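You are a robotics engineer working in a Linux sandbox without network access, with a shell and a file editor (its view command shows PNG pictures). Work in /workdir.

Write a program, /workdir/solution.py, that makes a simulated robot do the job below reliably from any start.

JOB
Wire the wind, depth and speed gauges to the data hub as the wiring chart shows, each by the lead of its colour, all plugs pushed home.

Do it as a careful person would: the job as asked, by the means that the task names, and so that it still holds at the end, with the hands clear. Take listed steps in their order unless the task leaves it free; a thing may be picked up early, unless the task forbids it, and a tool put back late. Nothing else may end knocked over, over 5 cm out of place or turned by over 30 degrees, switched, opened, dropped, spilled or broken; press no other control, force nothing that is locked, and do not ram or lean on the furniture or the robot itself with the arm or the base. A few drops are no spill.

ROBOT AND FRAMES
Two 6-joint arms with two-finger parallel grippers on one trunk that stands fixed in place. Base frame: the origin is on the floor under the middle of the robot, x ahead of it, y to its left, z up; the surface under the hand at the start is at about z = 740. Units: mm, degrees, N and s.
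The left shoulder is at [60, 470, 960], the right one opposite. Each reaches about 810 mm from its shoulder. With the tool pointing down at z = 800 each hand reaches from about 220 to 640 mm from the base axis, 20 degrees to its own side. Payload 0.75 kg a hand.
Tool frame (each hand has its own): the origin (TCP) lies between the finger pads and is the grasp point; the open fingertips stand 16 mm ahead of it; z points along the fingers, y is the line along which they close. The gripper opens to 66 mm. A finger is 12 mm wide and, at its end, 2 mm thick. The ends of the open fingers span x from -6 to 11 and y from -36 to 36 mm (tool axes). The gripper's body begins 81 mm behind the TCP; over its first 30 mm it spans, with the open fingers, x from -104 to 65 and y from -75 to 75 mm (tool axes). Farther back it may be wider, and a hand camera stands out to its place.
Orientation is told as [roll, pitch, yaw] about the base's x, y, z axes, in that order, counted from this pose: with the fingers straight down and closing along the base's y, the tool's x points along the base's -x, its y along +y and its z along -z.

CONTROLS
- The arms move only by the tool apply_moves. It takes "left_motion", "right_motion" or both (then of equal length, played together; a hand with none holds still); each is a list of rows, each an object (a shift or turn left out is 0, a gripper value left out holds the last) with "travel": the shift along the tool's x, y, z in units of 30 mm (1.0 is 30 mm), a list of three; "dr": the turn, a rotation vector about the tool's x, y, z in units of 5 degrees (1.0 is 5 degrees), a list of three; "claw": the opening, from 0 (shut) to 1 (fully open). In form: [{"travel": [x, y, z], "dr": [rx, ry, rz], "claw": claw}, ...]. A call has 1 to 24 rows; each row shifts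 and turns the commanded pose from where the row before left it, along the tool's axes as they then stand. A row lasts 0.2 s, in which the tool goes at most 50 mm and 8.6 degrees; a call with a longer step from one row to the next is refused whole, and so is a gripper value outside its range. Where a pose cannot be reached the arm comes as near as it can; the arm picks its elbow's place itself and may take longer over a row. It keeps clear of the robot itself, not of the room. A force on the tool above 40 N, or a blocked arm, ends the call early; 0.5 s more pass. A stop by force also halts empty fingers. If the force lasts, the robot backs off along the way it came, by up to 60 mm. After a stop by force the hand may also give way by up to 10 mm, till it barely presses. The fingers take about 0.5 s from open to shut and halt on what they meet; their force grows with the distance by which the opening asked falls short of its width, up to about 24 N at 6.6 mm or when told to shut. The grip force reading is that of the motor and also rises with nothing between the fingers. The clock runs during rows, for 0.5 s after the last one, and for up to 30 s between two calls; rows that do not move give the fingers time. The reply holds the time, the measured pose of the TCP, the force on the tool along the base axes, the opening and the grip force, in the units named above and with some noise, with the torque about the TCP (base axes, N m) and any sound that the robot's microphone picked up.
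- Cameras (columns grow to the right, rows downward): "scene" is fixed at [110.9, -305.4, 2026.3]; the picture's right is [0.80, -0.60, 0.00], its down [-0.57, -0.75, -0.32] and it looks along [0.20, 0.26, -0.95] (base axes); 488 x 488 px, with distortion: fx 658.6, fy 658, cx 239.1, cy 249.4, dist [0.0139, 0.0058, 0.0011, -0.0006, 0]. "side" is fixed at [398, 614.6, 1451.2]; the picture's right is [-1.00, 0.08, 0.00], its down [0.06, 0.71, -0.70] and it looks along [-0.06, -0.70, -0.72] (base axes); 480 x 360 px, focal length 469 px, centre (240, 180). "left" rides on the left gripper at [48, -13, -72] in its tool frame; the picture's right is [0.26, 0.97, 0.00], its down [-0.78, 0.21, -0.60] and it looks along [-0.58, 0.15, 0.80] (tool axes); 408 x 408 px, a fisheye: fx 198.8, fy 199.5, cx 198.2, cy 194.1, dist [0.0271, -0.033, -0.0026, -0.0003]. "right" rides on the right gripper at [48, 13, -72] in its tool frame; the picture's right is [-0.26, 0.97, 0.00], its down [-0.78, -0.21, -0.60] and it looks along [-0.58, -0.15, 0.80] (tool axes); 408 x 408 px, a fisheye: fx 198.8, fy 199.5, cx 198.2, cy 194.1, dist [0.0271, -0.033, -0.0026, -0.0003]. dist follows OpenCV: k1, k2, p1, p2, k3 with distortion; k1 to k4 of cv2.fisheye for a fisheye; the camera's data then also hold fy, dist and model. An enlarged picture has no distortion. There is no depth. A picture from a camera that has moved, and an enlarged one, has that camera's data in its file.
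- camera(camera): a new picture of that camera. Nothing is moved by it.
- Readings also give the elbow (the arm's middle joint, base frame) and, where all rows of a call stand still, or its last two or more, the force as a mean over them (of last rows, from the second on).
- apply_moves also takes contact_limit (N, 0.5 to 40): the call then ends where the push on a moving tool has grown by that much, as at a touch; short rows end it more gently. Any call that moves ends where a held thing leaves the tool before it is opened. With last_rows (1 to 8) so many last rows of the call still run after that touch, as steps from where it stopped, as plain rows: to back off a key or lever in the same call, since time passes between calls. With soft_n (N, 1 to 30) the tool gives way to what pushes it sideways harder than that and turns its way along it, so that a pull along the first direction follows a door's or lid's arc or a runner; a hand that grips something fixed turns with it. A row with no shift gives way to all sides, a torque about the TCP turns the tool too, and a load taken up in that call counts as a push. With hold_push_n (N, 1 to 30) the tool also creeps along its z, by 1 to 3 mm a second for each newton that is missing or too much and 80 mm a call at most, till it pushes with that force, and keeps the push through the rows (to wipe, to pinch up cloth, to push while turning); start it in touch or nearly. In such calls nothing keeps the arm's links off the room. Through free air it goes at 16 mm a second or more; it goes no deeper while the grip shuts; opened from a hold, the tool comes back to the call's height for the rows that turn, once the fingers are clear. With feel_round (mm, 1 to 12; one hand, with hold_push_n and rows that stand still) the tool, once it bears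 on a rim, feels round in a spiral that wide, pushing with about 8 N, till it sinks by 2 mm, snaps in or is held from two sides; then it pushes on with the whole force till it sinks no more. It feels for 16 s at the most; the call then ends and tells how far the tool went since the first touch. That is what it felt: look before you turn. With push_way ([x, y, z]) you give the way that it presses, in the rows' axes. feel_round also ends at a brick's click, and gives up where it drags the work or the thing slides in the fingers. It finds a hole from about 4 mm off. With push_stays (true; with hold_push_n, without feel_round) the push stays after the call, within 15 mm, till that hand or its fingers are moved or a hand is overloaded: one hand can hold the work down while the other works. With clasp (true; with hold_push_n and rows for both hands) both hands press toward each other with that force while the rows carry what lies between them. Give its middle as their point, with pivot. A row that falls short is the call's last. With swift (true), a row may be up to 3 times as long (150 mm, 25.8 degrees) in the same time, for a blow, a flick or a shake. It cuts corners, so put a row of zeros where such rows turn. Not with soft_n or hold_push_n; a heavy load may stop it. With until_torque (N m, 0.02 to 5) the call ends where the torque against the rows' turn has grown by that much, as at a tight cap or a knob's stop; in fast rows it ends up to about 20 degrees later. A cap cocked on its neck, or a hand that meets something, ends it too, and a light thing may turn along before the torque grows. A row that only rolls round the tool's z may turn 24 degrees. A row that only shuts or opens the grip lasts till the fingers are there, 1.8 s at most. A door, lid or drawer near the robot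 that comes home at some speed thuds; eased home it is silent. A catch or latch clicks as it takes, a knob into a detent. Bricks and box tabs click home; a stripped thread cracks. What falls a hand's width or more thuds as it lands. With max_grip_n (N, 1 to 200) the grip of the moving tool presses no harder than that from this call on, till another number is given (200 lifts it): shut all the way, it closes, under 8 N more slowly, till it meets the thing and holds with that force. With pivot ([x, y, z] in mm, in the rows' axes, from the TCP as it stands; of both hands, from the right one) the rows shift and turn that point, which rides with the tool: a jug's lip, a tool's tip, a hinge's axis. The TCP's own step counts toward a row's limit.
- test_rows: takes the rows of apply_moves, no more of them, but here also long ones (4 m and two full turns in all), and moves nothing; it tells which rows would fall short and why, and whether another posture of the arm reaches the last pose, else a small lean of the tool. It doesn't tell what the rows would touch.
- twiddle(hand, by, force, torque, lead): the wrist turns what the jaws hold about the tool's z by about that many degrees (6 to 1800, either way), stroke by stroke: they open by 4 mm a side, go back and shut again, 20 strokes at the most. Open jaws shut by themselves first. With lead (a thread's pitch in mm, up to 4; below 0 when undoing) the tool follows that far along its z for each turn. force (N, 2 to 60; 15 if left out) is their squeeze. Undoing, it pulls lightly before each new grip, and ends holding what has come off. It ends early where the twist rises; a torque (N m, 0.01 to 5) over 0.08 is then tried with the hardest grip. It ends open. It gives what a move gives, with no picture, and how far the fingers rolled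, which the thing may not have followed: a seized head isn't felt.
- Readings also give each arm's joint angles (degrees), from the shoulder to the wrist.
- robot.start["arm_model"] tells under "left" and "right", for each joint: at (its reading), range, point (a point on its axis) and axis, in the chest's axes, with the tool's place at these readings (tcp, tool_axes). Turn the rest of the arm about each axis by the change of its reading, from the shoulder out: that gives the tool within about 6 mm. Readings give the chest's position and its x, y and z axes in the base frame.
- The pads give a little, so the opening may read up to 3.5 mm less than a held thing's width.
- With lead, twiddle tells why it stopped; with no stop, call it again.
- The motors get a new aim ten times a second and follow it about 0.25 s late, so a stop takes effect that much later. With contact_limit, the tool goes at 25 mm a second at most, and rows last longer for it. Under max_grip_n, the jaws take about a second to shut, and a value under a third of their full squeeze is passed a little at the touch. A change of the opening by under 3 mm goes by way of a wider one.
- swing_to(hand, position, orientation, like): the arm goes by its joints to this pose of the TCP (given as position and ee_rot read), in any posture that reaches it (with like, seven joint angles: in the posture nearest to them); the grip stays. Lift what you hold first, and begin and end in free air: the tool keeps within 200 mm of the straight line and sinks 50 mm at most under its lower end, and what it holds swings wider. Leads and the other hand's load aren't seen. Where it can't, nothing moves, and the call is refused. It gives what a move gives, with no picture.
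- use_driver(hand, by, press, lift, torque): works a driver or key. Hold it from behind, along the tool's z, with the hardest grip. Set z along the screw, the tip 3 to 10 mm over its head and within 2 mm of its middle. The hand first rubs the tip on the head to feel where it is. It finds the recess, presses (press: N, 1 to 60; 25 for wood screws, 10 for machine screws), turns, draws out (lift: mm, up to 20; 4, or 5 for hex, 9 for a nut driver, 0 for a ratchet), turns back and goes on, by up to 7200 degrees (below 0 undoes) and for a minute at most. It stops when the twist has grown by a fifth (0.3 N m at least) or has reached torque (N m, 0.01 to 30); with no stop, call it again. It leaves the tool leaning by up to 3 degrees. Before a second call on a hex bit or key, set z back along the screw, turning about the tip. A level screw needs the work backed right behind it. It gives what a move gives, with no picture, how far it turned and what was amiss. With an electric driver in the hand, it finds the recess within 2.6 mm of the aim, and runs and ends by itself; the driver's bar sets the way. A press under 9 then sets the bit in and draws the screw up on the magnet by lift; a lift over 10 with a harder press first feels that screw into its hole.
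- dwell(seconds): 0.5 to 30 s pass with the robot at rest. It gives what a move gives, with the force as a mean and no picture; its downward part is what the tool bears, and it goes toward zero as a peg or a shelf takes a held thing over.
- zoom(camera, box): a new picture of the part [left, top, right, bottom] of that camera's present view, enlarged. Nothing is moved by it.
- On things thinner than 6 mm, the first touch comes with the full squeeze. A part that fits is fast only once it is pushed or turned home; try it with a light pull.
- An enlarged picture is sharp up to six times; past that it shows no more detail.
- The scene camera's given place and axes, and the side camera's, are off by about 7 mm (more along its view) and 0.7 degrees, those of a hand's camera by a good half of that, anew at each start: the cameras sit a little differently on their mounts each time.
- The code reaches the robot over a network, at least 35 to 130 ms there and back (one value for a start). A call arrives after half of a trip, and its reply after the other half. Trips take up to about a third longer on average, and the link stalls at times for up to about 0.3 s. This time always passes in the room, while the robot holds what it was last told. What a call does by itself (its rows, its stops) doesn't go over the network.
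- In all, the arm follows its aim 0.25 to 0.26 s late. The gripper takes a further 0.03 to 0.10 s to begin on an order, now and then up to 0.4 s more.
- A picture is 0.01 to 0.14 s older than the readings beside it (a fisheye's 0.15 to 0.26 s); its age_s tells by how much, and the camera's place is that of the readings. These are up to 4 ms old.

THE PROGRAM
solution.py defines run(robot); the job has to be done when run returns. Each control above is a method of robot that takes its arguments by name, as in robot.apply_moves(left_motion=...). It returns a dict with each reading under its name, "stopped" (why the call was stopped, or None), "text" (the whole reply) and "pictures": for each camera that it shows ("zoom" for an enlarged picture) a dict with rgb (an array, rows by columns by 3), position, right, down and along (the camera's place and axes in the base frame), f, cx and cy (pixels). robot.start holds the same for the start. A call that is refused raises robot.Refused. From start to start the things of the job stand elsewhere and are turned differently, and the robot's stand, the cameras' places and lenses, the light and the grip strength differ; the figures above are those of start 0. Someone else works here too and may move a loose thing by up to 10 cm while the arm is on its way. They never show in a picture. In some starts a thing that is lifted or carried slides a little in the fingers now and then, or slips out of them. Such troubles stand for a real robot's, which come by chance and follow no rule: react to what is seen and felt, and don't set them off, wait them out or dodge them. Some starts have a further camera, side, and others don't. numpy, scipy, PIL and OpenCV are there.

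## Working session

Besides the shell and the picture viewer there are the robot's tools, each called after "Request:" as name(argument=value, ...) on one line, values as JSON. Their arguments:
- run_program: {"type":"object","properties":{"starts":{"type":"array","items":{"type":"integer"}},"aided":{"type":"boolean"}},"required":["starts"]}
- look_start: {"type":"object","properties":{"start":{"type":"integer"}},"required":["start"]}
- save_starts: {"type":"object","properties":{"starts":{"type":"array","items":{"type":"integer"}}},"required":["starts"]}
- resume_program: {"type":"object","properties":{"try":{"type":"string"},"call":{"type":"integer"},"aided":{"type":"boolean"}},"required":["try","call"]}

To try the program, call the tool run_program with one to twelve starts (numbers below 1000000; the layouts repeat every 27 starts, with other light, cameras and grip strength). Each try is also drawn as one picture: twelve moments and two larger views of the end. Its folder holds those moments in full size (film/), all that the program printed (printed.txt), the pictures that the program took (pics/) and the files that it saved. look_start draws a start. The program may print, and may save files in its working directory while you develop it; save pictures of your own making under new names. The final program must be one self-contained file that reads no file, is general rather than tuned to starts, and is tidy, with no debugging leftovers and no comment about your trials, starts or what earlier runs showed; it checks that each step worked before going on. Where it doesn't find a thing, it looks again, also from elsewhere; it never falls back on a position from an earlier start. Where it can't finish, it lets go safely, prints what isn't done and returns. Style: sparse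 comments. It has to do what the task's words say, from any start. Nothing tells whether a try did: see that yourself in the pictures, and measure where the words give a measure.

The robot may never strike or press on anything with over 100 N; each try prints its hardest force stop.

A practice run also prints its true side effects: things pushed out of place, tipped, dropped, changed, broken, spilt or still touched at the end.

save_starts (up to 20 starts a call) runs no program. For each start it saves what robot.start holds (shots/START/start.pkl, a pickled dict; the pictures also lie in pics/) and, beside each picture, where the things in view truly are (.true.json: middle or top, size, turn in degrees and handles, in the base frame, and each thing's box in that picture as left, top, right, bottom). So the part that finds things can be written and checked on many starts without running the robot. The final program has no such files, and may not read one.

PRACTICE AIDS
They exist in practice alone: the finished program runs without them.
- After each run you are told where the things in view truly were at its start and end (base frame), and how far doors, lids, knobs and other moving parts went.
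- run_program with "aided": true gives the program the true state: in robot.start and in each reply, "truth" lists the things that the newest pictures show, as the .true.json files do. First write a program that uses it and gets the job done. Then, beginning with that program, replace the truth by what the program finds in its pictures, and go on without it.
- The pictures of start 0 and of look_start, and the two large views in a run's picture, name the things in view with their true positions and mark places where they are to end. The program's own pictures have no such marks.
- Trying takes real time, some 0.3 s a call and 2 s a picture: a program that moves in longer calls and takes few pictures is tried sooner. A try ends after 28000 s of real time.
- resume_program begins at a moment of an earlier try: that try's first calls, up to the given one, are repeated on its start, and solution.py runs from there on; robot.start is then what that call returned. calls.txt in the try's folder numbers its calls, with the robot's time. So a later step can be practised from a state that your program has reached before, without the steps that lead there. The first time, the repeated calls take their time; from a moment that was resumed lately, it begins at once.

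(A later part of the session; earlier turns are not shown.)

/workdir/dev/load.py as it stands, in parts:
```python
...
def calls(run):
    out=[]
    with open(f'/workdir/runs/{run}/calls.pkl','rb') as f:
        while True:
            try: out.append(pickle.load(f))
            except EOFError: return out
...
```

```bash
cd /workdir; sed -n 290,570p dev/p3_job.py; cat dev/wrap.py dev/wrap2.py dev/brief.sh dev/fake.py dev/load.py
```

```text
        for handle in self.handles(colour, plug):
            if handle.cost > limit:
                break
            for hand, grip in takers:
                if not aside and not handle.behind and self.fits(hand, plug @ grip):
                    return hand, handle, grip, None
            givers = [(hand, grip) for grip in MOVING_GRIPS for hand in self.hands if self.fits(hand, handle.pose @ grip)]
            best = (100 + limit, None)
            for cost, place in self.resting_places(colour, plug, handle) if givers else []:
                if cost >= best[0]:
                    break
                if not any(hand.near(raised(place @ grip, 55), 15) and self.fits(hand, place @ grip)
                           for hand, grip in takers):
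                    cost += 25 if aside or handle.behind else 150
                goal = place @ pose([-handle.behind, 0, 0])
                for hand, grip in givers if cost < best[0] else []:
                    if hand.near(raised(goal @ grip, 65), 0) and self.fits(hand, goal @ grip):
                        best = (cost, (hand, handle, grip, goal))
                        break
            if best[1]:
                return best[1]
        return None

    def tasks(self):
        """What could be done next, the best first: plug, socket, whether it only goes aside, dearest grip."""
        for task in self.in_the_way(self.order) if self.clearings < 4 else []:
            yield *task, True, 70
        for colour in filter(self.open_sockets, self.order):
            self.loose[colour] = self.loose[colour] or self.search(colour)
            for limit in (70, 400):
                for plug, y in self.pairs(colour):
                    yield colour, plug, y, False, limit

    # Handling

    def locate(self, hand, colour, plug, grip):
        """A lying plug's pose as the hand sees it from close above."""
        near = TopView([hand.look()], pose(middle_of(plug)), (70, 70)).plugs(colour)
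        near = [seen for _, seen in near if distance(seen, plug) < 35]
        if not near:
            raise Trouble(f"the {colour} plug isn't where it was")
        plug = near[0]
        for _ in range(3):
            if not self.fits(hand, plug @ grip):
                raise Trouble(f"the {colour} plug has moved out of reach")
            hand.move(raised(plug @ grip, 32), step=10, rest=2)
            view = hand.zoom(hand.box(apply(plug, cube([-20, 0, 0], [32, 16, 14]))))
            seen, share = fit_plug(view, colour, plug, [4, 4, 3, 3, 3, 8], (6, 4, 2, 1, 1))
            if share < 0.45:
                raise Trouble(f"the {colour} plug isn't clearly to be seen")
            middle = middle_of(seen)
            middle[2] = max(middle[2], TABLE_Z + PLUG_HALF - 2)
            before, plug = plug, lying_plug(middle, heading_of(seen))
            if distance(before, plug) < 7 and abs(wrap(heading_of(before) - heading_of(plug))) < 10:
                break
        return plug

    def locate_cable(self, hand, colour, place):
        """A place on a cable as the hand sees it from close above."""
        point = place @ pose([GRIP_X, 0, CABLE_HALF - PLUG_HALF])
        near = TopView([hand.look()], pose(point[:3, 3]), (45, 45))
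        shown = cv2.GaussianBlur(np.float32(near.masks[colour]), (0, 0), 1.2)
        line = np.outer(np.arange(-10, 11, 2), [1, 0, 0])
        options = [(aside, bend) for aside in range(-12, 13) for bend in range(-20, 21, 10)]
        scores = [near.at(shown, apply(point @ level_pose([0, aside, 0], bend), line)).mean() - 0.01 * abs(aside)
                  for aside, bend in options]
        if max(scores) < 0.35:
            raise Trouble(f"the {colour} cable isn't where it was")
        aside, bend = options[np.argmax(scores)]
        return place @ level_pose([GRIP_X, aside, 0], bend) @ pose([-GRIP_X, 0, 0])

    def close_on(self, hand, place, grip, widths):
        hand.move(raised(place @ grip, 18), step=6)
        hand.move(place @ grip, step=4)
        hand.grip(0)
        if not widths[0] < hand.width < widths[1]:
            raise Trouble(f"the fingers closed to {hand.width} mm")
        self.held = inv(grip)

    def pick(self, hand, colour, handle, grip):
        hand.move(raised(handle.pose @ grip, 140), raised(handle.pose @ grip, 55), opening=APPROACH_OPENING, rest=2)
        if handle.behind:
            place, widths = raised(self.locate_cable(hand, colour, handle.pose), -4), CABLE_WIDTHS
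        else:
            place, widths = self.locate(hand, colour, handle.pose, grip), PLUG_WIDTHS
        if handle.opening < APPROACH_OPENING:
            hand.grip(handle.opening)
        self.close_on(hand, place, grip, widths)
        back = np.clip(self.local(hand.pose[:3, 3])[0] + 65, 0, 20)
        hand.move(pose(30 * UP - back * self.panel[:3, 0]) @ hand.pose, step=8, rest=2)

    def carry(self, hand, goal):
        """Takes the held plug over the other leads to a pose."""
        ends = [hand.pose @ self.held, goal]
        height = TABLE_Z + SOCKET_HEIGHT + 30
        stations = [raised(end, max(height - end[2, 3], 0)) for end in ends] + [goal]
        hand.move(*[station @ inv(self.held) for station in stations], step=15, rest=2)

    def let_go(self, hand):
        hand.move(hand.pose)
        hand.grip(APPROACH_OPENING)
        away = np.cross(np.cross(hand.pose[:3, 1], UP), hand.pose[:3, 1])
        self.held = None
        hand.move(pose(55 * away) @ hand.pose, step=10)

    def put_down(self, hand, place):
        self.carry(hand, raised(place, 12))
        hand.move(place @ inv(self.held), step=4)
        self.let_go(hand)

    def pin_tip(self, hand, socket):
        """Where the held plug's pin ends, in the socket's frame."""
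        return apply(inv(socket) @ hand.pose @ self.held, [PIN_LENGTH, 0, 0])

    def aim(self, socket, depth, aside=(0, 0)):
        """The tool's pose that brings the pin's end to a depth in the socket."""
        return socket @ pose([depth - PIN_LENGTH, *aside]) @ inv(self.held)

    def sight(self, hand, y, reaches):
        """Measures the socket and the held plug with the same camera; tells how well the ring showed."""
        plug = hand.pose @ self.held
        points = np.vstack([apply(plug, cube([-20, 0, 0], [22, 11, 11])),
                            apply(self.socket(y), cube([0, 0, 0], [0, 13, 13]))])
        views = [hand.look(), hand.zoom(hand.box(points))]
        shares = hand.sight_panel(self.panel, views, [3, 3, 3, 1, 1, 1], reaches)
        plug, share = fit_plug(views[1], self.wiring[y], hand.pose @ self.held, [4, 1.5, 3, 2, 8, 2], (6, 4, 2, 1, 1))
        if share < 0.45:
            raise Trouble(f"the {self.wiring[y]} plug isn't in the fingers as it should be")
        self.held = inv(hand.pose) @ plug
        return shares[y]

    def line_up(self, hand, y, socket):
        """Holds the plug straight before its socket, with the whole ring in sight."""
        for _ in range(4):
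            ring = self.sight(hand, y, (6, 4, 2, 1, 1))
            goal = self.aim(socket, -STAND_OFF)
            if ring > 0.3 and np.linalg.norm(turn_vector((inv(hand.pose) @ goal)[:3, :3])) < 5:
                return
            hand.move(goal, step=6, rest=2)
        raise Trouble("the socket isn't clearly to be seen")

    def enter(self, hand, socket, aside):
        """Nudges the pin into the socket's mouth."""
        for _ in range(3):
            hand.move(self.aim(socket, -3, aside), step=1.5)
            if np.linalg.norm(self.pin_tip(hand, socket)[1:] - aside) < 1.4:
                break
            hand.move(self.aim(socket, -12, aside), step=3)
            hand.move(self.aim(socket, -7, aside), step=1.5)
        for _ in range(3):
            hand.move(self.aim(socket, 4.5, aside), step=1.0, way=socket[:3, 0])
            tip = self.pin_tip(hand, socket)
            if tip[0] > 2.2 or np.linalg.norm(tip[1:] - aside) > 2.2:
                break
        return tip[0] > 2.2

    def push_home(self, hand, y, socket):
        """Pushes harder and harder till the plug snaps in, then looks whether it is home."""
        for force in (4, 9, 13, 17, 22, 27):
            tip = self.pin_tip(hand, socket)
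            if np.linalg.norm(tip[1:]) > 4:
                return False
            goal = self.aim(socket, max(tip[0], PIN_LENGTH), tip[1:] / 2)
            hand.move(goal, step=1.0, rest=3, way=socket[:3, 0], force=force)
            if snapped := "snap" in hand.reply["text"]:
                break
        hand.move(hand.pose, rest=2)
        self.sight(hand, y, (2, 1, 1))
        return self.pin_tip(hand, socket)[0] > PIN_LENGTH - (2.0 if snapped else 0.5)

    def plug_in(self, hand, y, grip):
        socket = self.socket(y, self.roll_for(hand, grip, y))
        self.carry(hand, socket @ pose([-STAND_OFF - PIN_LENGTH, 0, 0]))
        for aside in np.array([(0, 0), (0, 0), (0, -1.3), (0, 1.3), (1.3, 0), (-1.3, 0)]):
            self.line_up(hand, y, socket)
            hand.move(self.aim(socket, -10), step=4, rest=2)
            self.sight(hand, y, (3, 2, 1, 1))
            if self.enter(hand, socket, aside) and self.push_home(hand, y, socket):
                self.seated[y] = 0.5
                self.let_go(hand)
                return
            hand.move(self.aim(socket, -10), self.aim(socket, -STAND_OFF), step=3, rest=2)
        raise Trouble(f"the {self.wiring[y]} plug doesn't go home")

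    def push_again(self, hand, y, grip):
        """Grips a plug that stands proud of its socket and pushes it home."""
        socket = self.socket(y, self.roll_for(hand, grip, y))
        plug = socket @ pose([-self.proud[y], 0, 0])
        hand.move(raised(plug @ grip, 110), raised(pose([-20, 0, 0]) @ plug @ grip, 35), opening=APPROACH_OPENING, rest=3)
        hand.sight_panel(self.panel, [hand.look()], [4, 4, 4, 1, 1, 1], (5, 3, 2, 1, 1))
        self.close_on(hand, plug, grip, PLUG_WIDTHS)
        self.sight(hand, y, (2, 1, 1))
        if not self.push_home(hand, y, socket):
            raise Trouble(f"the {self.wiring[y]} plug doesn't go home")
        self.seated[y] = self.proud[y]
        self.let_go(hand)

    def recover(self, hand):
        """Puts down what the hand may hold, and takes the hand up."""
        if self.held is not None and hand.width > 1:
            plug = inv(self.panel) @ hand.pose @ self.held
            back = self.panel @ pose([min(-80 - plug[0, 3], 0), 0, 0])
            place = back @ level_pose([*plug[:2, 3], LYING + 2], heading_of(plug))
            self.held, held = None, self.held
            hand.move(back @ plug @ inv(held), place @ inv(held), step=6)
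        self.let_go(hand)

    def step(self):
        """Does the next thing that can be done."""
        for y in self.proud:
            hand, grip = self.takers(y)[0]
            return self.attempt(hand, lambda: self.push_again(hand, y, grip))
        for colour, plug, y, aside, limit in self.tasks():
            if plan := self.plan(colour, plug, y, aside, limit):
                break
        else:
            raise Trouble("no hand can get at a loose plug")
        hand, handle, grip, place = plan
        self.clearings += aside
        if not self.attempt(hand, lambda: self.pick(hand, colour, handle, grip)):
            self.misses.append(handle.pose)
        elif place is None:
            self.attempt(hand, lambda: self.plug_in(hand, y, grip))
        else:
            self.attempt(hand, lambda: self.put_down(hand, place))

    def attempt(self, hand, action):
        """Runs an action; if it fails, leaves the hand empty and clear."""
        try:
            action()
            return True
        except Trouble:
            try:
                self.recover(hand)
            except Trouble:
                self.held = None
                hand.retreat()
            return False

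    def clear_view(self):
        for hand in self.hands:
            if not any(self.attempt(hand, lambda: self.park(hand)) for _ in range(3)):
                raise Trouble(f"the {hand.side} arm doesn't get out of the way")

    def work(self):
        self.clear_view()
        self.panel = self.find_panel()
        self.wiring = {55.0: "yellow", -137.5: "yellow", 0.0: "blue", 137.5: "blue", -55.0: "red", -237.5: "red"}
        for hand in self.hands:
            if not any(self.attempt(hand, lambda: self.prepare(hand)) for _ in range(2)):
                raise Trouble(f"the {hand.side} hand doesn't see the sockets")
            self.clear_view()
        self.survey()
        self.order = self.best_order()
        for _ in range(MOST_STEPS):
            if len(self.seated) == len(self.wiring):
                return
            self.step()
            self.clear_view()
            self.survey()


def run(robot):
    job = Job(robot)
    try:
        job.work()
    except Trouble as trouble:
        print(f"Gave up: {trouble}.")
    for y, colour in job.wiring.items():
        if y not in job.seated:
            print(f"Not done: the {colour} plug isn't home in {y}.")


# ================================================================ DEV WRAPPER
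import pickle as _pk, os as _os, time as _time, traceback as _tb, functools as _ft
np.set_printoptions(suppress=True, linewidth=220, precision=1)
_N = [0]; _STATE = {'t': 0, 'calls': 0, 'truth': None}
_os.makedirs('dbg', exist_ok=True)
def _save(tag, obj):
    _N[0] += 1
    _pk.dump(obj, open(f'dbg/{_N[0]:04d}_{tag}.pkl', 'wb'))
    return _N[0]
def say(*a):
    with open('log.txt', 'a') as f: print(f"[{_STATE['calls']:3d} {_STATE['t']:4.0f}]", *a, file=f)
def fp(T): return f"{T[:3,3]} r{turn_vector(T[:3,:3])}"
def truth_plugs():
    return [(t['name'][0], t['centre'], round(wrap(t['yaw'] + 90)), t['tilt']) for t in (_STATE['truth'] or []) if 'plug' in t['name']]
class _Rec:
    def __init__(s, robot): s._r = robot; s.start = robot.start; s.Refused = robot.Refused; s.f = open('calls.pkl', 'wb')
    def __getattr__(s, name):
        def call(**kw):
            r = getattr(s._r, name)(**kw)
            _STATE['calls'] += 1; _STATE['t'] = r.get('time', _STATE['t']) or _STATE['t']
            if r.get('truth'): _STATE['truth'] = r['truth']
            _pk.dump((name, kw, r), s.f); s.f.flush()
            for l in (r.get('text') or '').split('\n'):
                if 'sound' in l.lower() or 'heard' in l.lower(): say('   SOUND', l)
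            if r.get('stopped'): say('   STOP', r['stopped'])
            return r
        return call
_fit0 = fit_shape
def fit_shape(frame, pivot, spread, pictures, outline, reaches, least_step):
    out, marks = _fit0(frame, pivot, spread, pictures, outline, reaches, least_step)
    _N[0] += 1
    if _STATE.get('mute'): return out, marks
    for k, ((view, _), (pts, hits)) in enumerate(zip(pictures, marks)):
        im = np.ascontiguousarray(view.rgb[..., ::-1])
        im = cv2.resize(im, None, fx=1.5, fy=1.5)
        for u, h in zip(view.project(apply(out, pts)), hits):
            if np.all(np.abs(u) < 2000): cv2.circle(im, tuple(int(v) for v in ((u + .5) * 1.5 - .5).round()), 1, (0, 255, 0) if h else (255, 0, 255), -1)
        if view.eye[2] < 1300: im = im[::-1, ::-1]
        cv2.imwrite(f"dbg/{_STATE['calls']:03d}_{_N[0]:03d}_{outline.__name__[:-8]}{k}.jpg", im, [1, 88])
    return out, marks
def _trace(cls, name, show=lambda r, *a, **k: r):
    f = getattr(cls, name)
    @_ft.wraps(f)
    def g(*a, **k):
        try: r = f(*a, **k)
        except Trouble as e:
            say(name, 'TROUBLE', e); _STATE['troubles'] = _STATE.get('troubles', 0) + 1; raise
        say(name, show(r, *a, **k))
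        return r
    setattr(cls, name, g)
_trace(Hand, 'find_fingertips', lambda r, h, *a: f"{h.side} {r} {h.mount_shift}")

_rel = lambda j, T: "({:.0f},{:.0f} h{:.0f})".format(*j.local(middle_of(T))[:2], heading_of(T))
_trace(Job, 'find_panel', lambda r, j: fp(r))
def _px(j, p):
    return tuple(int(v) for v in (((p - j.top.grid[0, 0]) @ j.top.frame[:3, :2]) / j.top.CELL).round()[::-1])
def _draw(j, marks=()):
    im = np.ascontiguousarray(j.top.rgb[..., ::-1])
    for p, col in [(p, (0, 255, 0)) for ps in j.loose.values() for p in ps] + list(marks):
        cv2.arrowedLine(im, _px(j, apply(p, [-35, 0, 0])), _px(j, apply(p, [10, 0, 0])), col, 1, tipLength=0.2)
    cv2.imwrite(f"dbg/top{_STATE['top']:03d}.png", im[::-1, ::-1])
def _sv(r, j):
    _STATE['top'] = _STATE['calls']; _draw(j)
    return ' '.join(c[0] + ':' + ''.join(_rel(j, p) for p in ps) for c, ps in sorted(j.loose.items()) if ps) + f" seated { {y: round(float(g), 1) for y, g in j.seated.items()} }" + (f" PROUD {j.proud}" if j.proud else '')
_trace(Job, 'survey', _sv)
def _gp(g): return f"pitch {np.degrees(np.arcsin(np.hypot(g[0,2], g[1,2]))):.0f}{' flip' if g[0,0] > 0 else ''}"
def _pl(r, j, c, p, y, aside, limit):
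    if r is None: return f"NONE {c} {_rel(j, p)} -> {y} {aside} {limit}"
    h = r[1]
    _draw(j, [(h.pose, (255, 0, 255))] + ([(r[3], (255, 255, 255))] if r[3] is not None else []))
    return f"{c} {_rel(j, p)} -> {y}: {r[0].side} {_gp(r[2])} " + ('ASIDE ' if aside else '') + (f'CABLE{h.behind:.0f} ' if h.behind else '') + (f'cost {h.cost:.0f} open {h.opening:.0f} ' if h.cost else '') + (f"RELAY to {_rel(j, r[3])}" if r[3] is not None else f"roll {j.roll_for(r[0], r[2], y)}")
_trace(Job, 'plan', _pl)
_trace(Job, 'locate', lambda r, j, h, c, p, g: f"{middle_of(r) - middle_of(p)} {wrap(heading_of(r) - heading_of(p)):.0f}")
_trace(Job, 'pick', lambda r, j, h, *a: f"width {h.width}")
_trace(Job, 'sight', lambda r, j, h, y, *a: f"ring {r:.2f} tip {j.pin_tip(h, j.socket(y))} apex {apply(inv(j.held), FINGERTIP)} pitch {np.degrees(np.arcsin(j.held[2,0])):.1f} shift {h.shift} tilt {turn_vector(h.tilt)}")
_trace(Job, 'enter', lambda r, j, h, s, a: f"{r} {a} {j.pin_tip(h, s)}")
_trace(Job, 'push_home', lambda r, j, h, y, s: f"{r} {j.pin_tip(h, s)}")
_trace(Job, 'search', lambda r, j, c: f"{c} {[_rel(j, p) for p in r]}")
_trace(Job, 'locate_cable', lambda r, j, h, c, p: f"{middle_of(r) - middle_of(p)} {wrap(heading_of(r) - heading_of(p)):.0f}")
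_mv0 = Hand.move
def _mv(h, *t, **k):
    _mv0(h, *t, **k)
    j = _STATE.get('job')
    if j is not None and j.held is not None and k.get('step', 24) <= 3:
        tip = j.local(apply(h.pose @ j.held, [PIN_LENGTH, 0, 0])); y = min(SOCKETS, key=lambda y: abs(y - tip[1]))
        say('      tip', tip - [0, y, 0], 'push' if 'way' in k else '', k.get('force', ''), h.read('ft_force'))
Hand.move = _mv
_in0 = Job.__init__
def _in(j, r): _in0(j, r); _STATE['job'] = j
Job.__init__ = _in
for _n in ('put_down', 'plug_in', 'recover', 'push_again', 'prepare'): _trace(Job, _n, lambda *a: '')
_fp0 = fit_plug
def fit_plug(*a):
    _STATE['mute'] = a[0].eye[2] > 1300
    r = _fp0(*a)
    if r[1] < 0.65 and not _STATE['mute']: say('   low plug share', round(r[1], 2))
    _STATE['mute'] = False
    return r
_run0 = run
def run(robot):
    robot = _Rec(robot)
    try: _run0(robot)
    finally:
        say('END'); print('calls', _STATE['calls'], 'troubles', _STATE.get('troubles', 0))
#!/bin/bash
# brief log of a run
grep -E "plan|TROUBLE|STOP|PROUD|pop|thud|search|recover|low plug|False|push_again|END" runs/$1/log.txt | cut -c1-170
"""offline: a Job on the surveys of a recorded run"""
import sys; sys.path.insert(0,'/workdir/dev')
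from load import *
import time
L=lib('p3_job'); globals().update(L)
W={55.0: "yellow", -137.5: "yellow", 0.0: "blue", 137.5: "blue", -55.0: "red", -237.5: "red"}
def job_of(run, start):
    c=calls(run)
    class R: pass
    r=R(); r.start=pickle.load(open(f'/workdir/shots/{start%27}/start.pkl','rb'))
    j=Job(r)
    z=[i for i,(n,k,_) in enumerate(c) if n=='zoom' and k['camera']=='scene']
    sc=[x for n,k,x in c if n=='camera' and k['camera']=='scene'][0]
    P,sh=fit_displays([View(c[i][2]['pictures']['zoom']) for i in z[:2]],spot_panel(View(sc['pictures']['scene'])))
    j.scene_shift=pose((782-P[2,3])*UP); j.panel=j.scene_shift@P; j.wiring=dict(W)
    def at(i):
        j.scene_views=lambda p:[View(c[k][2]['pictures']['zoom'],j.scene_shift) for k in (i,i+1)]
        j.survey()
        for y in list(j.proud): j.seated[y]=j.proud.pop(y)
        j.order=j.order or j.best_order()
    return j,c,z,at
rel=lambda j,T:"({:.0f},{:.0f} h{:.0f})".format(*j.local(middle_of(T))[:2], heading_of(T))
if __name__=='__main__':
    j,c,z,at=job_of(sys.argv[1],int(sys.argv[2]))
    for i in z[2::2]:
        t=time.time(); at(i); print(i,''.join(c[0] for c in j.order),end='')
        j.search=lambda c:[]
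        for n,(colour,plug,y,aside,limit) in enumerate(j.tasks()):
            t=time.time()
            r=j.plan(colour,plug,y,aside,limit)
            if r is None: print('     none',colour,rel(j,plug),round(time.time()-t,1)); continue
            h,hd,g,pl=r
            print('    ',colour,rel(j,plug),y,'aside' if aside else '',h.side,f'cost {hd.cost:.0f} open {hd.opening:.0f}',f'cable{hd.behind:.0f}'+rel(j,hd.pose) if hd.behind else '',rel(j,pl) if pl is not None else 'direct',round(time.time()-t,1))
            break
import pickle,glob,os,sys
import numpy as np
np.set_printoptions(suppress=True,linewidth=220,precision=2)
def calls(run):
    out=[]
    with open(f'/workdir/runs/{run}/calls.pkl','rb') as f:
        while True:
            try: out.append(pickle.load(f))
            except EOFError: return out
def lib(*parts):
    ns={}
    exec(''.join(open(f'/workdir/dev/{p}.py').read() for p in ('p1_core','p2_arm')+parts),ns); return ns
```

```bash
cd /workdir; for s in 6 9; do echo == $s; dev/brief.sh 015_start$s; done
```

```text
== 6
[ 30   41] plan blue (-88,-161 h15) -> 137.5: right pitch 15 ASIDE RELAY to (-230,-100 h75)
[ 48   75] plan blue (-66,-256 h7) -> 0.0: right pitch 15 ASIDE RELAY to (-230,-250 h-60)
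[ 64  106] plan red (-156,-52 h-38) -> -237.5: left pitch 25 RELAY to (-120,-175 h-60)
[ 82  140] plan red (-115,-169 h-53) -> -237.5: right pitch 25 roll 0
[114  188] plan red (-89,12 h52) -> -55.0: left pitch 25 roll 0
[142  233] plan yellow (-109,115 h-30) -> -137.5: left pitch 16 roll -25
[177  286] plan yellow (-96,117 h60) -> 55.0: left pitch 25 roll 0
[205  328] plan blue (-234,-242 h-30) -> 0.0: right pitch 15 RELAY to (-210,-220 h-30)
[221  354] plan blue (-214,-215 h-23) -> 0.0: left pitch 25 roll 0
[224  363] locate TROUBLE the blue plug has moved out of reach
[224  363] pick TROUBLE the blue plug has moved out of reach
[227  367] recover 
[231  373] plan blue (-214,-215 h-23) -> 0.0: left pitch 15 CABLE41 cost 35 open 16 RELAY to (-254,-107 h-70)
[238  388]    STOP stopped in row 1 (left hand): the force on the tool passed its limit at 40 N (the readings are from after the stop); the commanded pose is now the meas
[238  388] pick TROUBLE the left hand was stopped: stopped in row 1 (left hand): the force on the tool passed its limit at 40 N (the readings are from after the stop); th
[241  391] recover 
[245  398] plan blue (-214,-215 h-23) -> 0.0: left pitch 15 CABLE61 cost 37 open 16 RELAY to (-261,-88 h-70)
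[252  412] pick TROUBLE the fingers closed to 0.0 mm
[255  417] recover 
[259  424] plan blue (-214,-215 h-23) -> 0.0: left pitch 15 CABLE81 cost 40 open 16 RELAY to (-268,-69 h-70)
[266  437] pick TROUBLE the fingers closed to 0.0 mm
[269  441] recover 
[273  448] plan blue (-214,-215 h-23) -> 0.0: left pitch 15 CABLE101 cost 42 open 16 RELAY to (-275,-50 h-70)
[276  457] locate_cable TROUBLE the blue cable isn't where it was
[276  457] pick TROUBLE the blue cable isn't where it was
[279  460] recover 
[283  467] plan blue (-214,-215 h-23) -> 0.0: left pitch 15 CABLE121 cost 45 open 16 RELAY to (-257,-27 h-77)
[286  475] locate_cable TROUBLE the blue cable isn't where it was
[286  475] pick TROUBLE the blue cable isn't where it was
[289  479] recover 
[293  485] plan blue (-214,-215 h-23) -> 0.0: left pitch 15 CABLE141 cost 47 open 16 RELAY to (-262,-8 h-77)
[295  494] pick TROUBLE the left hand fell short
[298  497] recover 
[302  504] plan blue (-214,-215 h-23) -> 0.0: left pitch 15 CABLE161 cost 49 open 16 RELAY to (-266,12 h-77)
[304  512] pick TROUBLE the left hand fell short
[307  515] recover 
[311  522] plan blue (-214,-215 h-23) -> 0.0: left pitch 0 CABLE181 cost 52 open 16 RELAY to (-271,31 h-77)
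[313  530] pick TROUBLE the left hand fell short
[316  533] recover 
[320  540] plan blue (-214,-215 h-23) -> 0.0: left pitch 15 CABLE201 cost 54 open 16 RELAY to (-238,55 h-85)
[322  548] pick TROUBLE the left hand fell short
[325  552] recover 
[329  558] plan blue (-214,-215 h-23) -> 0.0: left pitch 15 CABLE221 cost 57 open 16 RELAY to (-240,75 h-85)
[331  567] pick TROUBLE the left hand fell short
[334  570] recover 
[338  576] plan blue (-214,-215 h-23) -> 0.0: left pitch 15 CABLE241 cost 59 open 16 RELAY to (-241,95 h-85)
[340  585] pick TROUBLE the left hand fell short
[343  588] recover 
[347  595] plan blue (-214,-215 h-23) -> 0.0: left pitch 25 cost 60 open 28 roll 0
[350  604] locate TROUBLE the blue plug has moved out of reach
[350  604] pick TROUBLE the blue plug has moved out of reach
[353  607] recover 
[357  614] plan blue (-214,-215 h-23) -> 0.0: left pitch 0 CABLE261 cost 61 open 16 RELAY to (-243,115 h-85)
[359  623] pick TROUBLE the left hand fell short
[362  626] recover 
[366  633] plan blue (-214,-215 h-23) -> 0.0: left pitch 0 CABLE281 cost 64 open 16 RELAY to (-245,135 h-85)
[368  642] pick TROUBLE the left hand fell short
[371  645] recover 
[375  652] plan NONE blue (-214,-215 h-23) -> 0.0 False 70
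[375  652] plan blue (-229,-93 h7) -> 137.5: left pitch 25 roll 0
[404  695] plan blue (-200,-130 h-90) -> 0.0: left pitch 25 roll 0
[434  742] END
== 9
[ 27   40] plan blue (-134,-184 h22) -> 137.5: right pitch 15 ASIDE RELAY to (-230,-40 h75)
[ 44   73] plan red (-85,-118 h37) -> -237.5: right pitch 25 roll 0
[ 72  116] plan red (-139,-40 h52) -> -55.0: left pitch 25 roll 0
[ 99  158] plan yellow (-164,51 h-23) -> -137.5: left pitch 16 roll -20
[129  203] plan yellow (-119,125 h60) -> 55.0: left pitch 25 roll 0
[160  246] plan blue (-90,-268 h-0) -> 0.0: right pitch 15 RELAY to (-190,-220 h-30)
[176  273] plan blue (-194,-216 h-15) -> 0.0: left pitch 25 roll 0
[179  282] locate TROUBLE the blue plug has moved out of reach
[179  282] pick TROUBLE the blue plug has moved out of reach
[182  286] recover 
[186  293] plan blue (-194,-216 h-15) -> 0.0: left pitch 15 CABLE41 cost 35 open 16 RELAY to (-266,-128 h-51)
[203  325] plan blue (-226,-43 h-15) -> 137.5: left pitch 25 roll 0
[230  365] plan blue (-225,-125 h-98) -> 0.0: left pitch 25 roll 0
[261  411] END
```

```bash
cd /workdir; for s in 0 1 2 11; do echo == $s; dev/brief.sh 015_start$s; done
```

```text
== 0
[ 27   40] plan blue (-114,-210 h30) -> 137.5: right pitch 15 ASIDE RELAY to (-240,-70 h60)
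[ 43   72] plan red (-140,-86 h-30) -> -237.5: right pitch 25 roll 0
[ 71  114] plan red (-44,9 h30) -> -55.0: left pitch 25 roll -5
[108  170] plan yellow (-102,60 h82) -> -137.5: left pitch 15 RELAY to (-80,-10 h15)
[125  203] plan yellow (-162,81 h67) -> 55.0: left pitch 25 roll 0
[153  246] plan yellow (-62,-4 h52) -> -137.5: right pitch 25 roll 0
[189  300] plan blue (-64,-290 h7) -> 0.0: right pitch 16 roll 25
[231  360] plan blue (-267,4 h120) -> 137.5: right pitch 25 RELAY to (-200,80 h90)
[249  392] plan blue (-197,75 h90) -> 137.5: left pitch 25 roll 0
[278  436] END
== 1
[ 27   40] plan blue (-174,-165 h30) -> 137.5: right pitch 15 ASIDE RELAY to (-230,5 h75)
[ 44   72] plan blue (-125,-249 h0) -> 0.0: right pitch 15 ASIDE RELAY to (-170,-280 h-30)
[ 56   94]    STOP stopped in row 1 (right hand): the force on the tool passed its limit at 40 N (the readings are from after the stop); the commanded pose is now the mea
[ 56   94] put_down TROUBLE the right hand was stopped: stopped in row 1 (right hand): the force on the tool passed its limit at 40 N (the readings are from after the sto
[ 60   99] recover 
[ 63  102] plan red (-111,-114 h15) -> -237.5: right pitch 25 roll 0
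[ 94  148] plan red (-135,-22 h53) -> -55.0: right pitch 25 roll 5
[127  200] plan yellow (-88,56 h-15) -> -137.5: left pitch 25 RELAY to (-70,-115 h-45)
[144  233] plan yellow (-56,146 h23) -> 55.0: left pitch 25 roll 0
[178  283] plan yellow (-63,-110 h-37) -> -137.5: right pitch 25 roll 0
[209  326] plan blue (-165,-286 h-30) -> 0.0: right pitch 25 roll 20
[242  375] plan blue (-236,54 h75) -> 137.5: left pitch 25 roll 0
[274  421] END
== 2
[ 27   40] plan blue (-46,-127 h0) -> 137.5: right pitch 15 ASIDE RELAY to (-230,-145 h90)
[ 45   76] plan blue (-51,-224 h23) -> 0.0: right pitch 15 ASIDE RELAY to (-170,-280 h0)
[ 61  105] plan red (-138,-124 h-22) -> -237.5: right pitch 25 roll 0
[ 90  149] plan blue (-199,-152 h15) -> 137.5: right pitch 15 ASIDE cost 2 open 27 RELAY to (-230,-70 h60)
[107  181] plan blue (-188,-117 h23) -> 137.5: right pitch 15 ASIDE RELAY to (-230,-40 h60)
[124  214] plan red (-218,10 h75) -> -55.0: left pitch 25 roll -5
[152  259] plan yellow (-159,27 h-15) -> -137.5: left pitch 25 RELAY to (-70,-115 h-30)
[169  290] plan yellow (-125,117 h30) -> 55.0: left pitch 25 roll 0
[196  329] plan yellow (-68,-115 h-22) -> -137.5: right pitch 25 roll 0
[224  370] plan blue (-165,-280 h-15) -> 0.0: right pitch 16 roll 30
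[253  414] plan blue (-189,-13 h15) -> 137.5: left pitch 25 roll 0
[281  454] END
== 11
[ 27   42] plan red (-115,-89 h15) -> -237.5: right pitch 15 ASIDE RELAY to (-70,-190 h-15)
[ 44   73] plan red (-137,5 h15) -> -55.0: left pitch 15 ASIDE RELAY to (-240,-70 h75)
[ 62  108] plan yellow (-156,1 h30) -> 55.0: left pitch 25 roll 0
[ 90  152] plan yellow (-109,-92 h-30) -> -137.5: right pitch 25 roll 0
[119  197] plan blue (-150,-235 h22) -> 0.0: right pitch 16 roll 30
[148  242] plan blue (-191,-89 h22) -> 137.5: left pitch 25 roll 0
[177  289] plan red (-27,178 h22) -> -55.0: left pitch 25 roll -5
[201  330] enter False [0. 0.] [ 0.1 -4.2  1.7]
[222  360] plan red (-97,-109 h-60) -> -237.5: left pitch 15 CABLE41 cost 35 open 16 RELAY to (-254,-2 h-35)
[238  391] plan red (-259,-62 h-75) -> -237.5: right pitch 25 roll 0
[271  441] END
```

```bash
cd /workdir; cat > tmp/q1.py <<'E'
import sys; sys.path.insert(0,'dev')
from load import *
c=calls(sys.argv[1]); a,b=int(sys.argv[2]),int(sys.argv[3]); side=sys.argv[4]
for i in range(a,b):
    n,k,r=c[i]
    if n!='apply_moves': print(i,n,k.get('camera')); continue
    t=r['text']
    extra=[l for l in t.split('\n') if not any(l.startswith(p) for p in ('time','left_','right_','chest'))]
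    print(i,len(list(k.values())[0]),r[side+'_position'],r[side+'_ee_rot'],r[side+'_joint angles'],r[side+'_ft_force'],r[side+'_gripper_width'],' | '.join(extra)[:230])
E
python3 tmp/q1.py 015_start6 221 305 left
```

```text
221 24 [307.9, -83.3, 893.4] [0.4, -22.1, -20.0] [71.5, 47.2, 0.0, 50.9, -18.6, 69.1, 56.2] [-4.1, 12.8, -0.2] 27.7 left joints allow a turn about the tool's z of: [230.0, -110.0]
222 7 [306.5, -105.8, 805.6] [0.6, -23.5, -21.1] [72.6, 58.0, 0.0, 47.4, -21.2, 61.7, 59.7] [0.7, -1.5, 3.5] 27.7 left joints allow a turn about the tool's z of: [230.0, -110.0]
223 camera left
224 1 [306.5, -105.6, 805.2] [0.6, -23.5, -21.1] [72.6, 58.0, 0.0, 47.4, -21.2, 61.6, 59.7] [0.3, -0.3, 2.2] 27.7 left joints allow a turn about the tool's z of: [230.0, -110.0]
225 1 [306.7, -105.5, 804.9] [0.6, -23.5, -21.1] [72.6, 58.0, 0.0, 47.5, -21.2, 61.6, 59.7] [0.2, -1.1, 2.4] 27.7 left joints allow a turn about the tool's z of: [230.0, -110.0]
226 6 [307.6, -104.5, 850.6] [1.5, -23.2, -21.4] [72.6, 55.4, 0.0, 43.7, -20.3, 68.4, 56.9] [1.4, -2.8, -5.4] 27.7 left joints allow a turn about the tool's z of: [230.0, -110.0]
227 24 [320.3, 380.0, 1004.7] [-2.8, -3.1, -1.0] [17.7, -17.1, 0.0, 118.7, 1.9, 74.7, 16.2] [5.6, -2.0, -0.9] 27.7 left joints allow a turn about the tool's z of: [190.0, -160.0]
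228 4 [322.5, 471.4, 1015.9] [-2.5, 2.0, 2.2] [-2.2, -16.2, 0.0, 115.7, 2.5, 82.5, -0.3] [-5.1, -0.8, -3.4] 27.7 left joints allow a turn about the tool's z of: [170.0, -170.0]
229 zoom scene
230 zoom scene
231 24 [277.4, -68.0, 892.7] [1.3, -13.3, -14.1] [72.1, 47.1, 0.0, 49.4, -12.2, 77.8, 60.1] [-3.5, 12.9, -2.0] 27.7 left joints allow a turn about the tool's z of: [230.0, -110.0]
232 7 [276.4, -90.7, 804.3] [1.1, -14.2, -15.2] [73.1, 57.8, 0.0, 46.1, -13.4, 70.0, 61.9] [1.0, -2.7, 2.1] 27.7 left joints allow a turn about the tool's z of: [230.0, -110.0]
233 camera left
234 1 [276.7, -89.6, 801.5] [1.5, -14.2, -15.3] [73.1, 58.1, 0.0, 46.1, -13.6, 70.1, 61.9] [-3.8, 11.1, 0.7] 15.8 left joints allow a turn about the tool's z of: [230.0, -110.0]
235 6 [275.7, -100.2, 778.4] [-0.6, -14.1, -13.9] [73.1, 61.6, 0.0, 43.6, -12.7, 67.6, 63.2] [-3.1, 8.9, 3.6] 15.8 left joints allow a turn about the tool's z of: [230.0, -110.0]
236 6 [273.9, -100.1, 760.9] [-0.5, -14.1, -14.4] [73.3, 63.0, 0.0, 44.3, -12.9, 65.5, 63.3] [-5.0, 17.0, 13.0] 16.9 left joints allow a turn about the tool's z of: [50.0, -80.0]
237 1 [274.3, -99.6, 760.9] [-0.4, -14.1, -14.6] [73.2, 63.0, 0.0, 44.2, -12.9, 65.6, 63.1] [0.8, -0.9, 0.1] 4.0 left joints allow a turn about the tool's z of: [230.0, -110.0] | stops so far: 1, the hardest at 40 N | stopped in row 1 (left hand): the force on the tool passed its limit at 40 N (the readings are from after the stop); the comm
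238 1 [274.3, -99.6, 760.9] [-0.4, -14.1, -14.6] [73.2, 63.0, 0.0, 44.2, -12.9, 65.6, 63.2] [0.4, -1.5, -0.7] 4.0 left joints allow a turn about the tool's z of: [230.0, -110.0] | stops so far: 1, the hardest at 40 N
239 1 [274.4, -99.6, 760.9] [-0.4, -14.1, -14.6] [73.2, 63.0, 0.0, 44.2, -13.0, 65.6, 63.1] [-0.1, -0.6, -0.9] 28.1 left joints allow a turn about the tool's z of: [230.0, -110.0] | stops so far: 1, the hardest at 40 N
240 6 [274.9, -96.7, 808.5] [0.1, -14.0, -14.4] [73.2, 58.4, 0.0, 43.9, -12.7, 70.9, 62.2] [0.0, -2.7, -4.7] 28.1 left joints allow a turn about the tool's z of: [230.0, -110.0] | stops so far: 1, the hardest at 40 N
241 24 [313.4, 355.7, 1000.6] [-1.9, -1.8, -1.1] [23.5, -15.6, 0.0, 118.0, 1.1, 75.2, 22.0] [5.7, -2.6, 0.6] 28.1 left joints allow a turn about the tool's z of: [190.0, -150.0] | stops so far: 1, the hardest at 40 N
242 5 [323.6, 468.2, 1018.4] [-2.0, 2.0, 2.1] [-1.2, -16.1, 0.0, 115.0, 2.1, 83.0, 0.6] [-5.5, -0.4, -2.7] 28.1 left joints allow a turn about the tool's z of: [170.0, -170.0] | stops so far: 1, the hardest at 40 N
243 zoom scene
244 zoom scene
245 24 [253.8, -86.3, 888.4] [1.2, -14.2, -9.0] [75.3, 51.6, 0.0, 41.7, -13.6, 82.2, 67.8] [-3.3, 13.4, -0.7] 28.1 left joints allow a turn about the tool's z of: [240.0, -100.0] | stops so far: 1, the hardest at 40 N
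246 6 [254.0, -85.4, 806.0] [1.4, -14.4, -9.2] [75.3, 55.8, 0.0, 49.7, -14.5, 70.5, 70.6] [-0.1, -1.9, 2.9] 28.1 left joints allow a turn about the tool's z of: [240.0, -100.0] | stops so far: 1, the hardest at 40 N
247 camera left
248 1 [253.9, -83.6, 801.1] [1.5, -14.3, -9.4] [75.3, 55.8, 0.0, 50.6, -14.6, 69.7, 70.7] [1.7, -5.5, 1.4] 15.8 left joints allow a turn about the tool's z of: [240.0, -100.0] | stops so far: 1, the hardest at 40 N
249 5 [258.1, -93.8, 778.5] [0.0, -13.9, -8.2] [74.8, 60.0, 0.0, 46.7, -13.6, 68.3, 71.1] [-2.8, 13.2, 2.3] 15.8 left joints allow a turn about the tool's z of: [240.0, -100.0] | stops so far: 1, the hardest at 40 N
250 6 [258.2, -96.4, 772.4] [-1.0, -13.9, -7.7] [74.8, 60.5, 0.0, 46.9, -13.5, 66.8, 71.7] [-1.3, 6.4, 6.8] 15.8 left hand out of reach, approached as far as the arm can: row 4 (row 4: the arm would meet the robot's body; short by 4.0 mm and 0.0 degrees) | left joints allow a turn about the tool's z of: [30.0, -50.0] | stops so far: 1, the h
251 1 [258.7, -96.7, 772.8] [-1.0, -14.2, -7.9] [74.8, 60.5, 0.0, 46.9, -13.7, 66.6, 71.6] [0.0, 2.1, 5.1] 0.0 left joints allow a turn about the tool's z of: [30.0, -50.0] | stops so far: 1, the hardest at 40 N
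252 1 [258.7, -96.7, 772.6] [-1.0, -14.2, -7.9] [74.8, 60.5, 0.0, 46.9, -13.7, 66.6, 71.6] [0.4, 2.3, 6.1] 0.0 left joints allow a turn about the tool's z of: [30.0, -50.0] | stops so far: 1, the hardest at 40 N
253 1 [259.6, -96.8, 772.6] [-1.1, -14.2, -7.8] [74.8, 60.5, 0.0, 46.9, -13.7, 66.6, 71.6] [0.2, 3.0, 0.3] 28.1 left joints allow a turn about the tool's z of: [240.0, -100.0] | stops so far: 1, the hardest at 40 N
254 6 [257.6, -93.7, 816.4] [-0.1, -13.8, -8.2] [74.9, 56.7, 0.0, 45.7, -13.2, 72.4, 70.0] [0.8, -1.3, -5.0] 28.1 left joints allow a turn about the tool's z of: [240.0, -100.0] | stops so far: 1, the hardest at 40 N
255 24 [307.6, 357.7, 999.0] [-2.0, -1.9, 0.0] [23.6, -16.7, 0.0, 119.4, 1.2, 74.8, 23.2] [5.3, -3.0, 0.0] 28.1 left joints allow a turn about the tool's z of: [190.0, -150.0] | stops so far: 1, the hardest at 40 N
256 5 [320.5, 469.9, 1014.7] [-2.2, 2.0, 2.1] [-1.6, -16.6, 0.0, 116.2, 2.2, 82.4, 0.2] [-4.8, 0.1, -2.6] 28.1 left joints allow a turn about the tool's z of: [170.0, -170.0] | stops so far: 1, the hardest at 40 N
257 zoom scene
258 zoom scene
259 24 [240.3, -61.5, 895.9] [1.2, -13.8, -2.7] [76.0, 44.5, 0.0, 53.7, -13.8, 79.3, 75.7] [-3.1, 12.5, -0.6] 28.1 left joints allow a turn about the tool's z of: [250.0, -100.0] | stops so far: 1, the hardest at 40 N
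260 7 [237.3, -83.3, 805.0] [1.5, -14.4, -3.2] [77.1, 55.8, 0.0, 49.9, -14.9, 72.3, 78.4] [-0.5, 0.3, 2.3] 28.1 left joints allow a turn about the tool's z of: [250.0, -90.0] | stops so far: 1, the hardest at 40 N
261 camera left
262 1 [237.2, -82.5, 802.0] [1.5, -14.4, -3.4] [77.1, 55.8, 0.0, 50.6, -15.0, 71.7, 78.4] [0.9, -5.0, 1.6] 15.8 left joints allow a turn about the tool's z of: [250.0, -90.0] | stops so far: 1, the hardest at 40 N
263 5 [237.0, -92.2, 781.6] [-0.5, -14.2, -2.6] [77.1, 58.5, 0.0, 49.0, -14.5, 68.8, 79.2] [-3.0, 12.9, 7.0] 15.8 left joints allow a turn about the tool's z of: [250.0, -90.0] | stops so far: 1, the hardest at 40 N
264 7 [237.3, -94.1, 781.6] [-0.9, -14.2, -2.6] [77.1, 58.6, 0.0, 49.0, -14.5, 68.3, 79.2] [0.6, -0.6, 7.5] 15.8 left hand out of reach, approached as far as the arm can: row 1 (row 1: the arm would meet the robot's body; short by 3.0 mm and 0.0 degrees) | left joints allow a turn about the tool's z of: [0.0, -40.0] | stops so far: 1, the ha
265 1 [236.9, -94.0, 780.7] [-1.0, -14.2, -2.5] [77.0, 58.6, 0.0, 49.0, -14.4, 68.2, 79.2] [-1.1, 5.5, 8.1] 0.0 left joints allow a turn about the tool's z of: [0.0, -40.0] | stops so far: 1, the hardest at 40 N
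266 1 [236.9, -94.0, 780.7] [-1.0, -14.1, -2.5] [77.0, 58.6, 0.0, 49.0, -14.3, 68.2, 79.2] [-1.3, 4.1, 8.7] 0.0 left joints allow a turn about the tool's z of: [0.0, -40.0] | stops so far: 1, the hardest at 40 N
267 1 [237.0, -94.1, 780.8] [-1.0, -14.2, -2.5] [77.1, 58.6, 0.0, 49.1, -14.5, 68.1, 79.3] [1.0, -4.2, 8.7] 28.1 left joints allow a turn about the tool's z of: [0.0, -40.0] | stops so far: 1, the hardest at 40 N
268 6 [237.5, -90.2, 826.8] [-0.2, -14.2, -1.5] [77.0, 54.9, 0.0, 47.3, -14.1, 74.5, 78.8] [0.5, -4.6, -4.1] 28.1 left joints allow a turn about the tool's z of: [250.0, -90.0] | stops so far: 1, the hardest at 40 N
269 24 [308.8, 358.2, 1000.4] [-1.7, -1.9, 1.4] [23.6, -16.6, 0.0, 119.0, 0.8, 75.2, 24.8] [6.0, -2.6, 0.5] 28.1 left joints allow a turn about the tool's z of: [200.0, -150.0] | stops so far: 1, the hardest at 40 N
270 5 [327.1, 470.3, 1016.8] [-2.0, 2.1, 1.8] [-1.6, -15.3, 0.0, 114.7, 2.0, 82.7, -0.1] [-5.0, -0.4, -2.8] 28.1 left joints allow a turn about the tool's z of: [170.0, -170.0] | stops so far: 1, the hardest at 40 N
271 zoom scene
272 zoom scene
273 24 [220.2, -62.9, 892.8] [1.3, -13.9, 3.2] [78.2, 45.2, 0.0, 53.0, -14.1, 81.3, 83.6] [-2.5, 11.9, -1.2] 28.1 left joints allow a turn about the tool's z of: [250.0, -90.0] | stops so far: 1, the hardest at 40 N
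274 7 [215.7, -83.5, 805.3] [1.3, -14.7, 3.1] [79.4, 55.9, 0.0, 49.6, -15.3, 74.4, 86.7] [-0.4, -1.4, 2.4] 28.1 left joints allow a turn about the tool's z of: [20.0, -20.0] | stops so far: 1, the hardest at 40 N
275 camera left
276 1 [215.7, -83.3, 805.0] [1.4, -14.7, 3.1] [79.3, 55.9, 0.0, 49.7, -15.3, 74.4, 86.7] [-0.9, -2.0, 3.1] 28.1 left joints allow a turn about the tool's z of: [20.0, -20.0] | stops so far: 1, the hardest at 40 N
277 1 [215.7, -83.2, 804.8] [1.4, -14.7, 3.1] [79.3, 55.9, 0.0, 49.7, -15.3, 74.4, 86.7] [0.3, -1.0, 3.0] 28.1 left joints allow a turn about the tool's z of: [20.0, -20.0] | stops so far: 1, the hardest at 40 N
278 6 [217.5, -83.0, 853.6] [1.9, -14.8, 2.9] [79.2, 53.1, 0.0, 45.6, -15.0, 81.4, 84.6] [0.8, -2.5, -5.3] 28.1 left joints allow a turn about the tool's z of: [260.0, -90.0] | stops so far: 1, the hardest at 40 N
279 24 [307.7, 401.9, 1007.2] [-1.5, -0.7, 2.7] [14.4, -19.0, 0.0, 119.8, 1.3, 78.1, 16.8] [0.0, -1.3, -4.5] 28.1 left joints allow a turn about the tool's z of: [190.0, -150.0] | stops so far: 1, the hardest at 40 N
280 3 [318.9, 471.6, 1016.5] [-2.1, 2.2, 2.6] [-2.0, -16.7, 0.0, 116.0, 2.1, 83.0, 0.3] [-4.9, -0.1, -3.2] 28.1 left joints allow a turn about the tool's z of: [170.0, -170.0] | stops so far: 1, the hardest at 40 N
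281 zoom scene
282 zoom scene
283 24 [203.1, -61.7, 893.9] [1.3, -14.0, 2.7] [80.0, 43.9, 0.0, 55.2, -14.2, 80.8, 85.1] [-1.7, 12.3, -2.3] 28.1 left joints allow a turn about the tool's z of: [260.0, -90.0] | stops so far: 1, the hardest at 40 N
284 7 [199.1, -83.7, 816.7] [1.3, -15.0, 2.9] [81.1, 54.1, 0.0, 51.0, -15.5, 75.2, 88.2] [0.2, -1.2, 2.3] 28.1 left hand out of reach, approached as far as the arm can: row 5 (row 5: the arm would meet the robot's body; short by 10.0 mm and 0.0 degrees) | left joints allow a turn about the tool's z of: [0.0, 0.0] | stops so far: 1, the har
285 camera left
286 1 [199.1, -83.7, 816.4] [1.3, -15.0, 2.9] [81.1, 54.1, 0.0, 51.0, -15.5, 75.2, 88.2] [0.6, -1.2, 3.7] 28.1 left joints allow a turn about the tool's z of: [0.0, 0.0] | stops so far: 1, the hardest at 40 N
287 1 [199.2, -83.6, 816.2] [1.3, -15.0, 2.9] [81.1, 54.1, 0.0, 51.0, -15.5, 75.2, 88.2] [-0.1, -1.2, 2.7] 28.1 left joints allow a turn about the tool's z of: [0.0, 0.0] | stops so far: 1, the hardest at 40 N
288 6 [200.2, -83.5, 863.4] [2.0, -15.1, 2.9] [81.1, 52.0, 0.0, 46.0, -15.4, 82.7, 86.3] [1.0, -3.2, -5.2] 28.1 left joints allow a turn about the tool's z of: [260.0, -90.0] | stops so far: 1, the hardest at 40 N
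289 24 [307.6, 403.8, 1007.7] [-1.6, -0.4, 2.5] [13.9, -19.0, 0.0, 119.7, 1.4, 78.5, 16.0] [0.7, -0.4, -5.1] 28.1 left joints allow a turn about the tool's z of: [190.0, -160.0] | stops so far: 1, the hardest at 40 N
290 3 [322.8, 469.5, 1017.6] [-2.1, 2.2, 2.3] [-1.5, -16.0, 0.0, 115.2, 2.2, 83.1, 0.5] [-4.1, -0.1, -3.2] 28.1 left joints allow a turn about the tool's z of: [170.0, -170.0] | stops so far: 1, the hardest at 40 N
291 zoom scene
292 zoom scene
293 24 [181.3, -62.4, 892.5] [1.4, -14.0, 2.9] [82.3, 43.2, 0.0, 56.6, -14.2, 80.6, 87.6] [-2.0, 12.8, -0.1] 28.1 left joints allow a turn about the tool's z of: [260.0, -80.0] | stops so far: 1, the hardest at 40 N
294 7 [175.3, -85.9, 854.4] [0.9, -14.7, 2.8] [83.4, 50.9, 0.0, 49.8, -15.0, 79.6, 89.0] [-0.9, -2.9, 7.2] 27.4 left hand out of reach, approached as far as the arm can: row 3 (row 3: the arm would meet the robot's body; short by 4.0 mm and 0.0 degrees) | left joints allow a turn about the tool's z of: [10.0, -10.0] | stops so far: 1, the h
295 1 [175.3, -85.9, 854.4] [0.9, -14.8, 2.7] [83.4, 50.9, 0.0, 49.8, -15.0, 79.6, 89.0] [-0.7, -3.2, 9.3] 27.4 left joints allow a turn about the tool's z of: [10.0, -10.0] | stops so far: 1, the hardest at 40 N
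296 1 [175.3, -85.9, 854.3] [0.9, -14.8, 2.7] [83.4, 50.9, 0.0, 49.8, -15.1, 79.6, 89.0] [-0.9, -2.6, 10.0] 27.4 left joints allow a turn about the tool's z of: [10.0, -10.0] | stops so far: 1, the hardest at 40 N
297 6 [176.6, -84.8, 899.6] [1.8, -15.0, 3.0] [83.4, 50.0, 0.0, 42.8, -15.1, 88.2, 87.2] [0.2, -2.6, -4.6] 28.1 left joints allow a turn about the tool's z of: [260.0, -80.0] | stops so far: 1, the hardest at 40 N
298 24 [312.1, 428.0, 1008.5] [-1.8, 1.2, 2.5] [8.0, -18.0, 0.0, 118.7, 2.0, 80.2, 10.0] [-4.3, -0.2, -2.9] 28.1 left joints allow a turn about the tool's z of: [180.0, -160.0] | stops so far: 1, the hardest at 40 N
299 2 [323.5, 472.2, 1016.7] [-2.0, 2.5, 2.3] [-2.0, -15.7, 0.0, 115.1, 2.0, 83.2, 0.0] [-4.7, -0.5, -2.8] 28.1 left joints allow a turn about the tool's z of: [170.0, -170.0] | stops so far: 1, the hardest at 40 N
300 zoom scene
301 zoom scene
302 24 [162.8, -62.7, 892.9] [1.6, -14.1, -3.2] [84.2, 41.6, 0.0, 59.5, -14.4, 78.6, 84.0] [-0.8, 11.9, 0.1] 28.1 left joints allow a turn about the tool's z of: [260.0, -90.0] | stops so far: 1, the hardest at 40 N
303 7 [156.8, -85.6, 854.5] [1.2, -15.1, -3.2] [85.4, 49.0, 0.0, 53.4, -15.4, 77.2, 85.7] [-0.9, -3.1, 9.1] 27.4 left hand out of reach, approached as far as the arm can: row 3 (row 3: the arm would meet the robot's body; short by 5.0 mm and 0.0 degrees) | left joints allow a turn about the tool's z of: [10.0, -10.0] | stops so far: 1, the h
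304 1 [156.8, -85.6, 854.5] [1.2, -15.1, -3.2] [85.4, 49.0, 0.0, 53.4, -15.5, 77.2, 85.7] [-0.8, -4.1, 10.4] 27.4 left joints allow a turn about the tool's z of: [10.0, -10.0] | stops so far: 1, the hardest at 40 N
```

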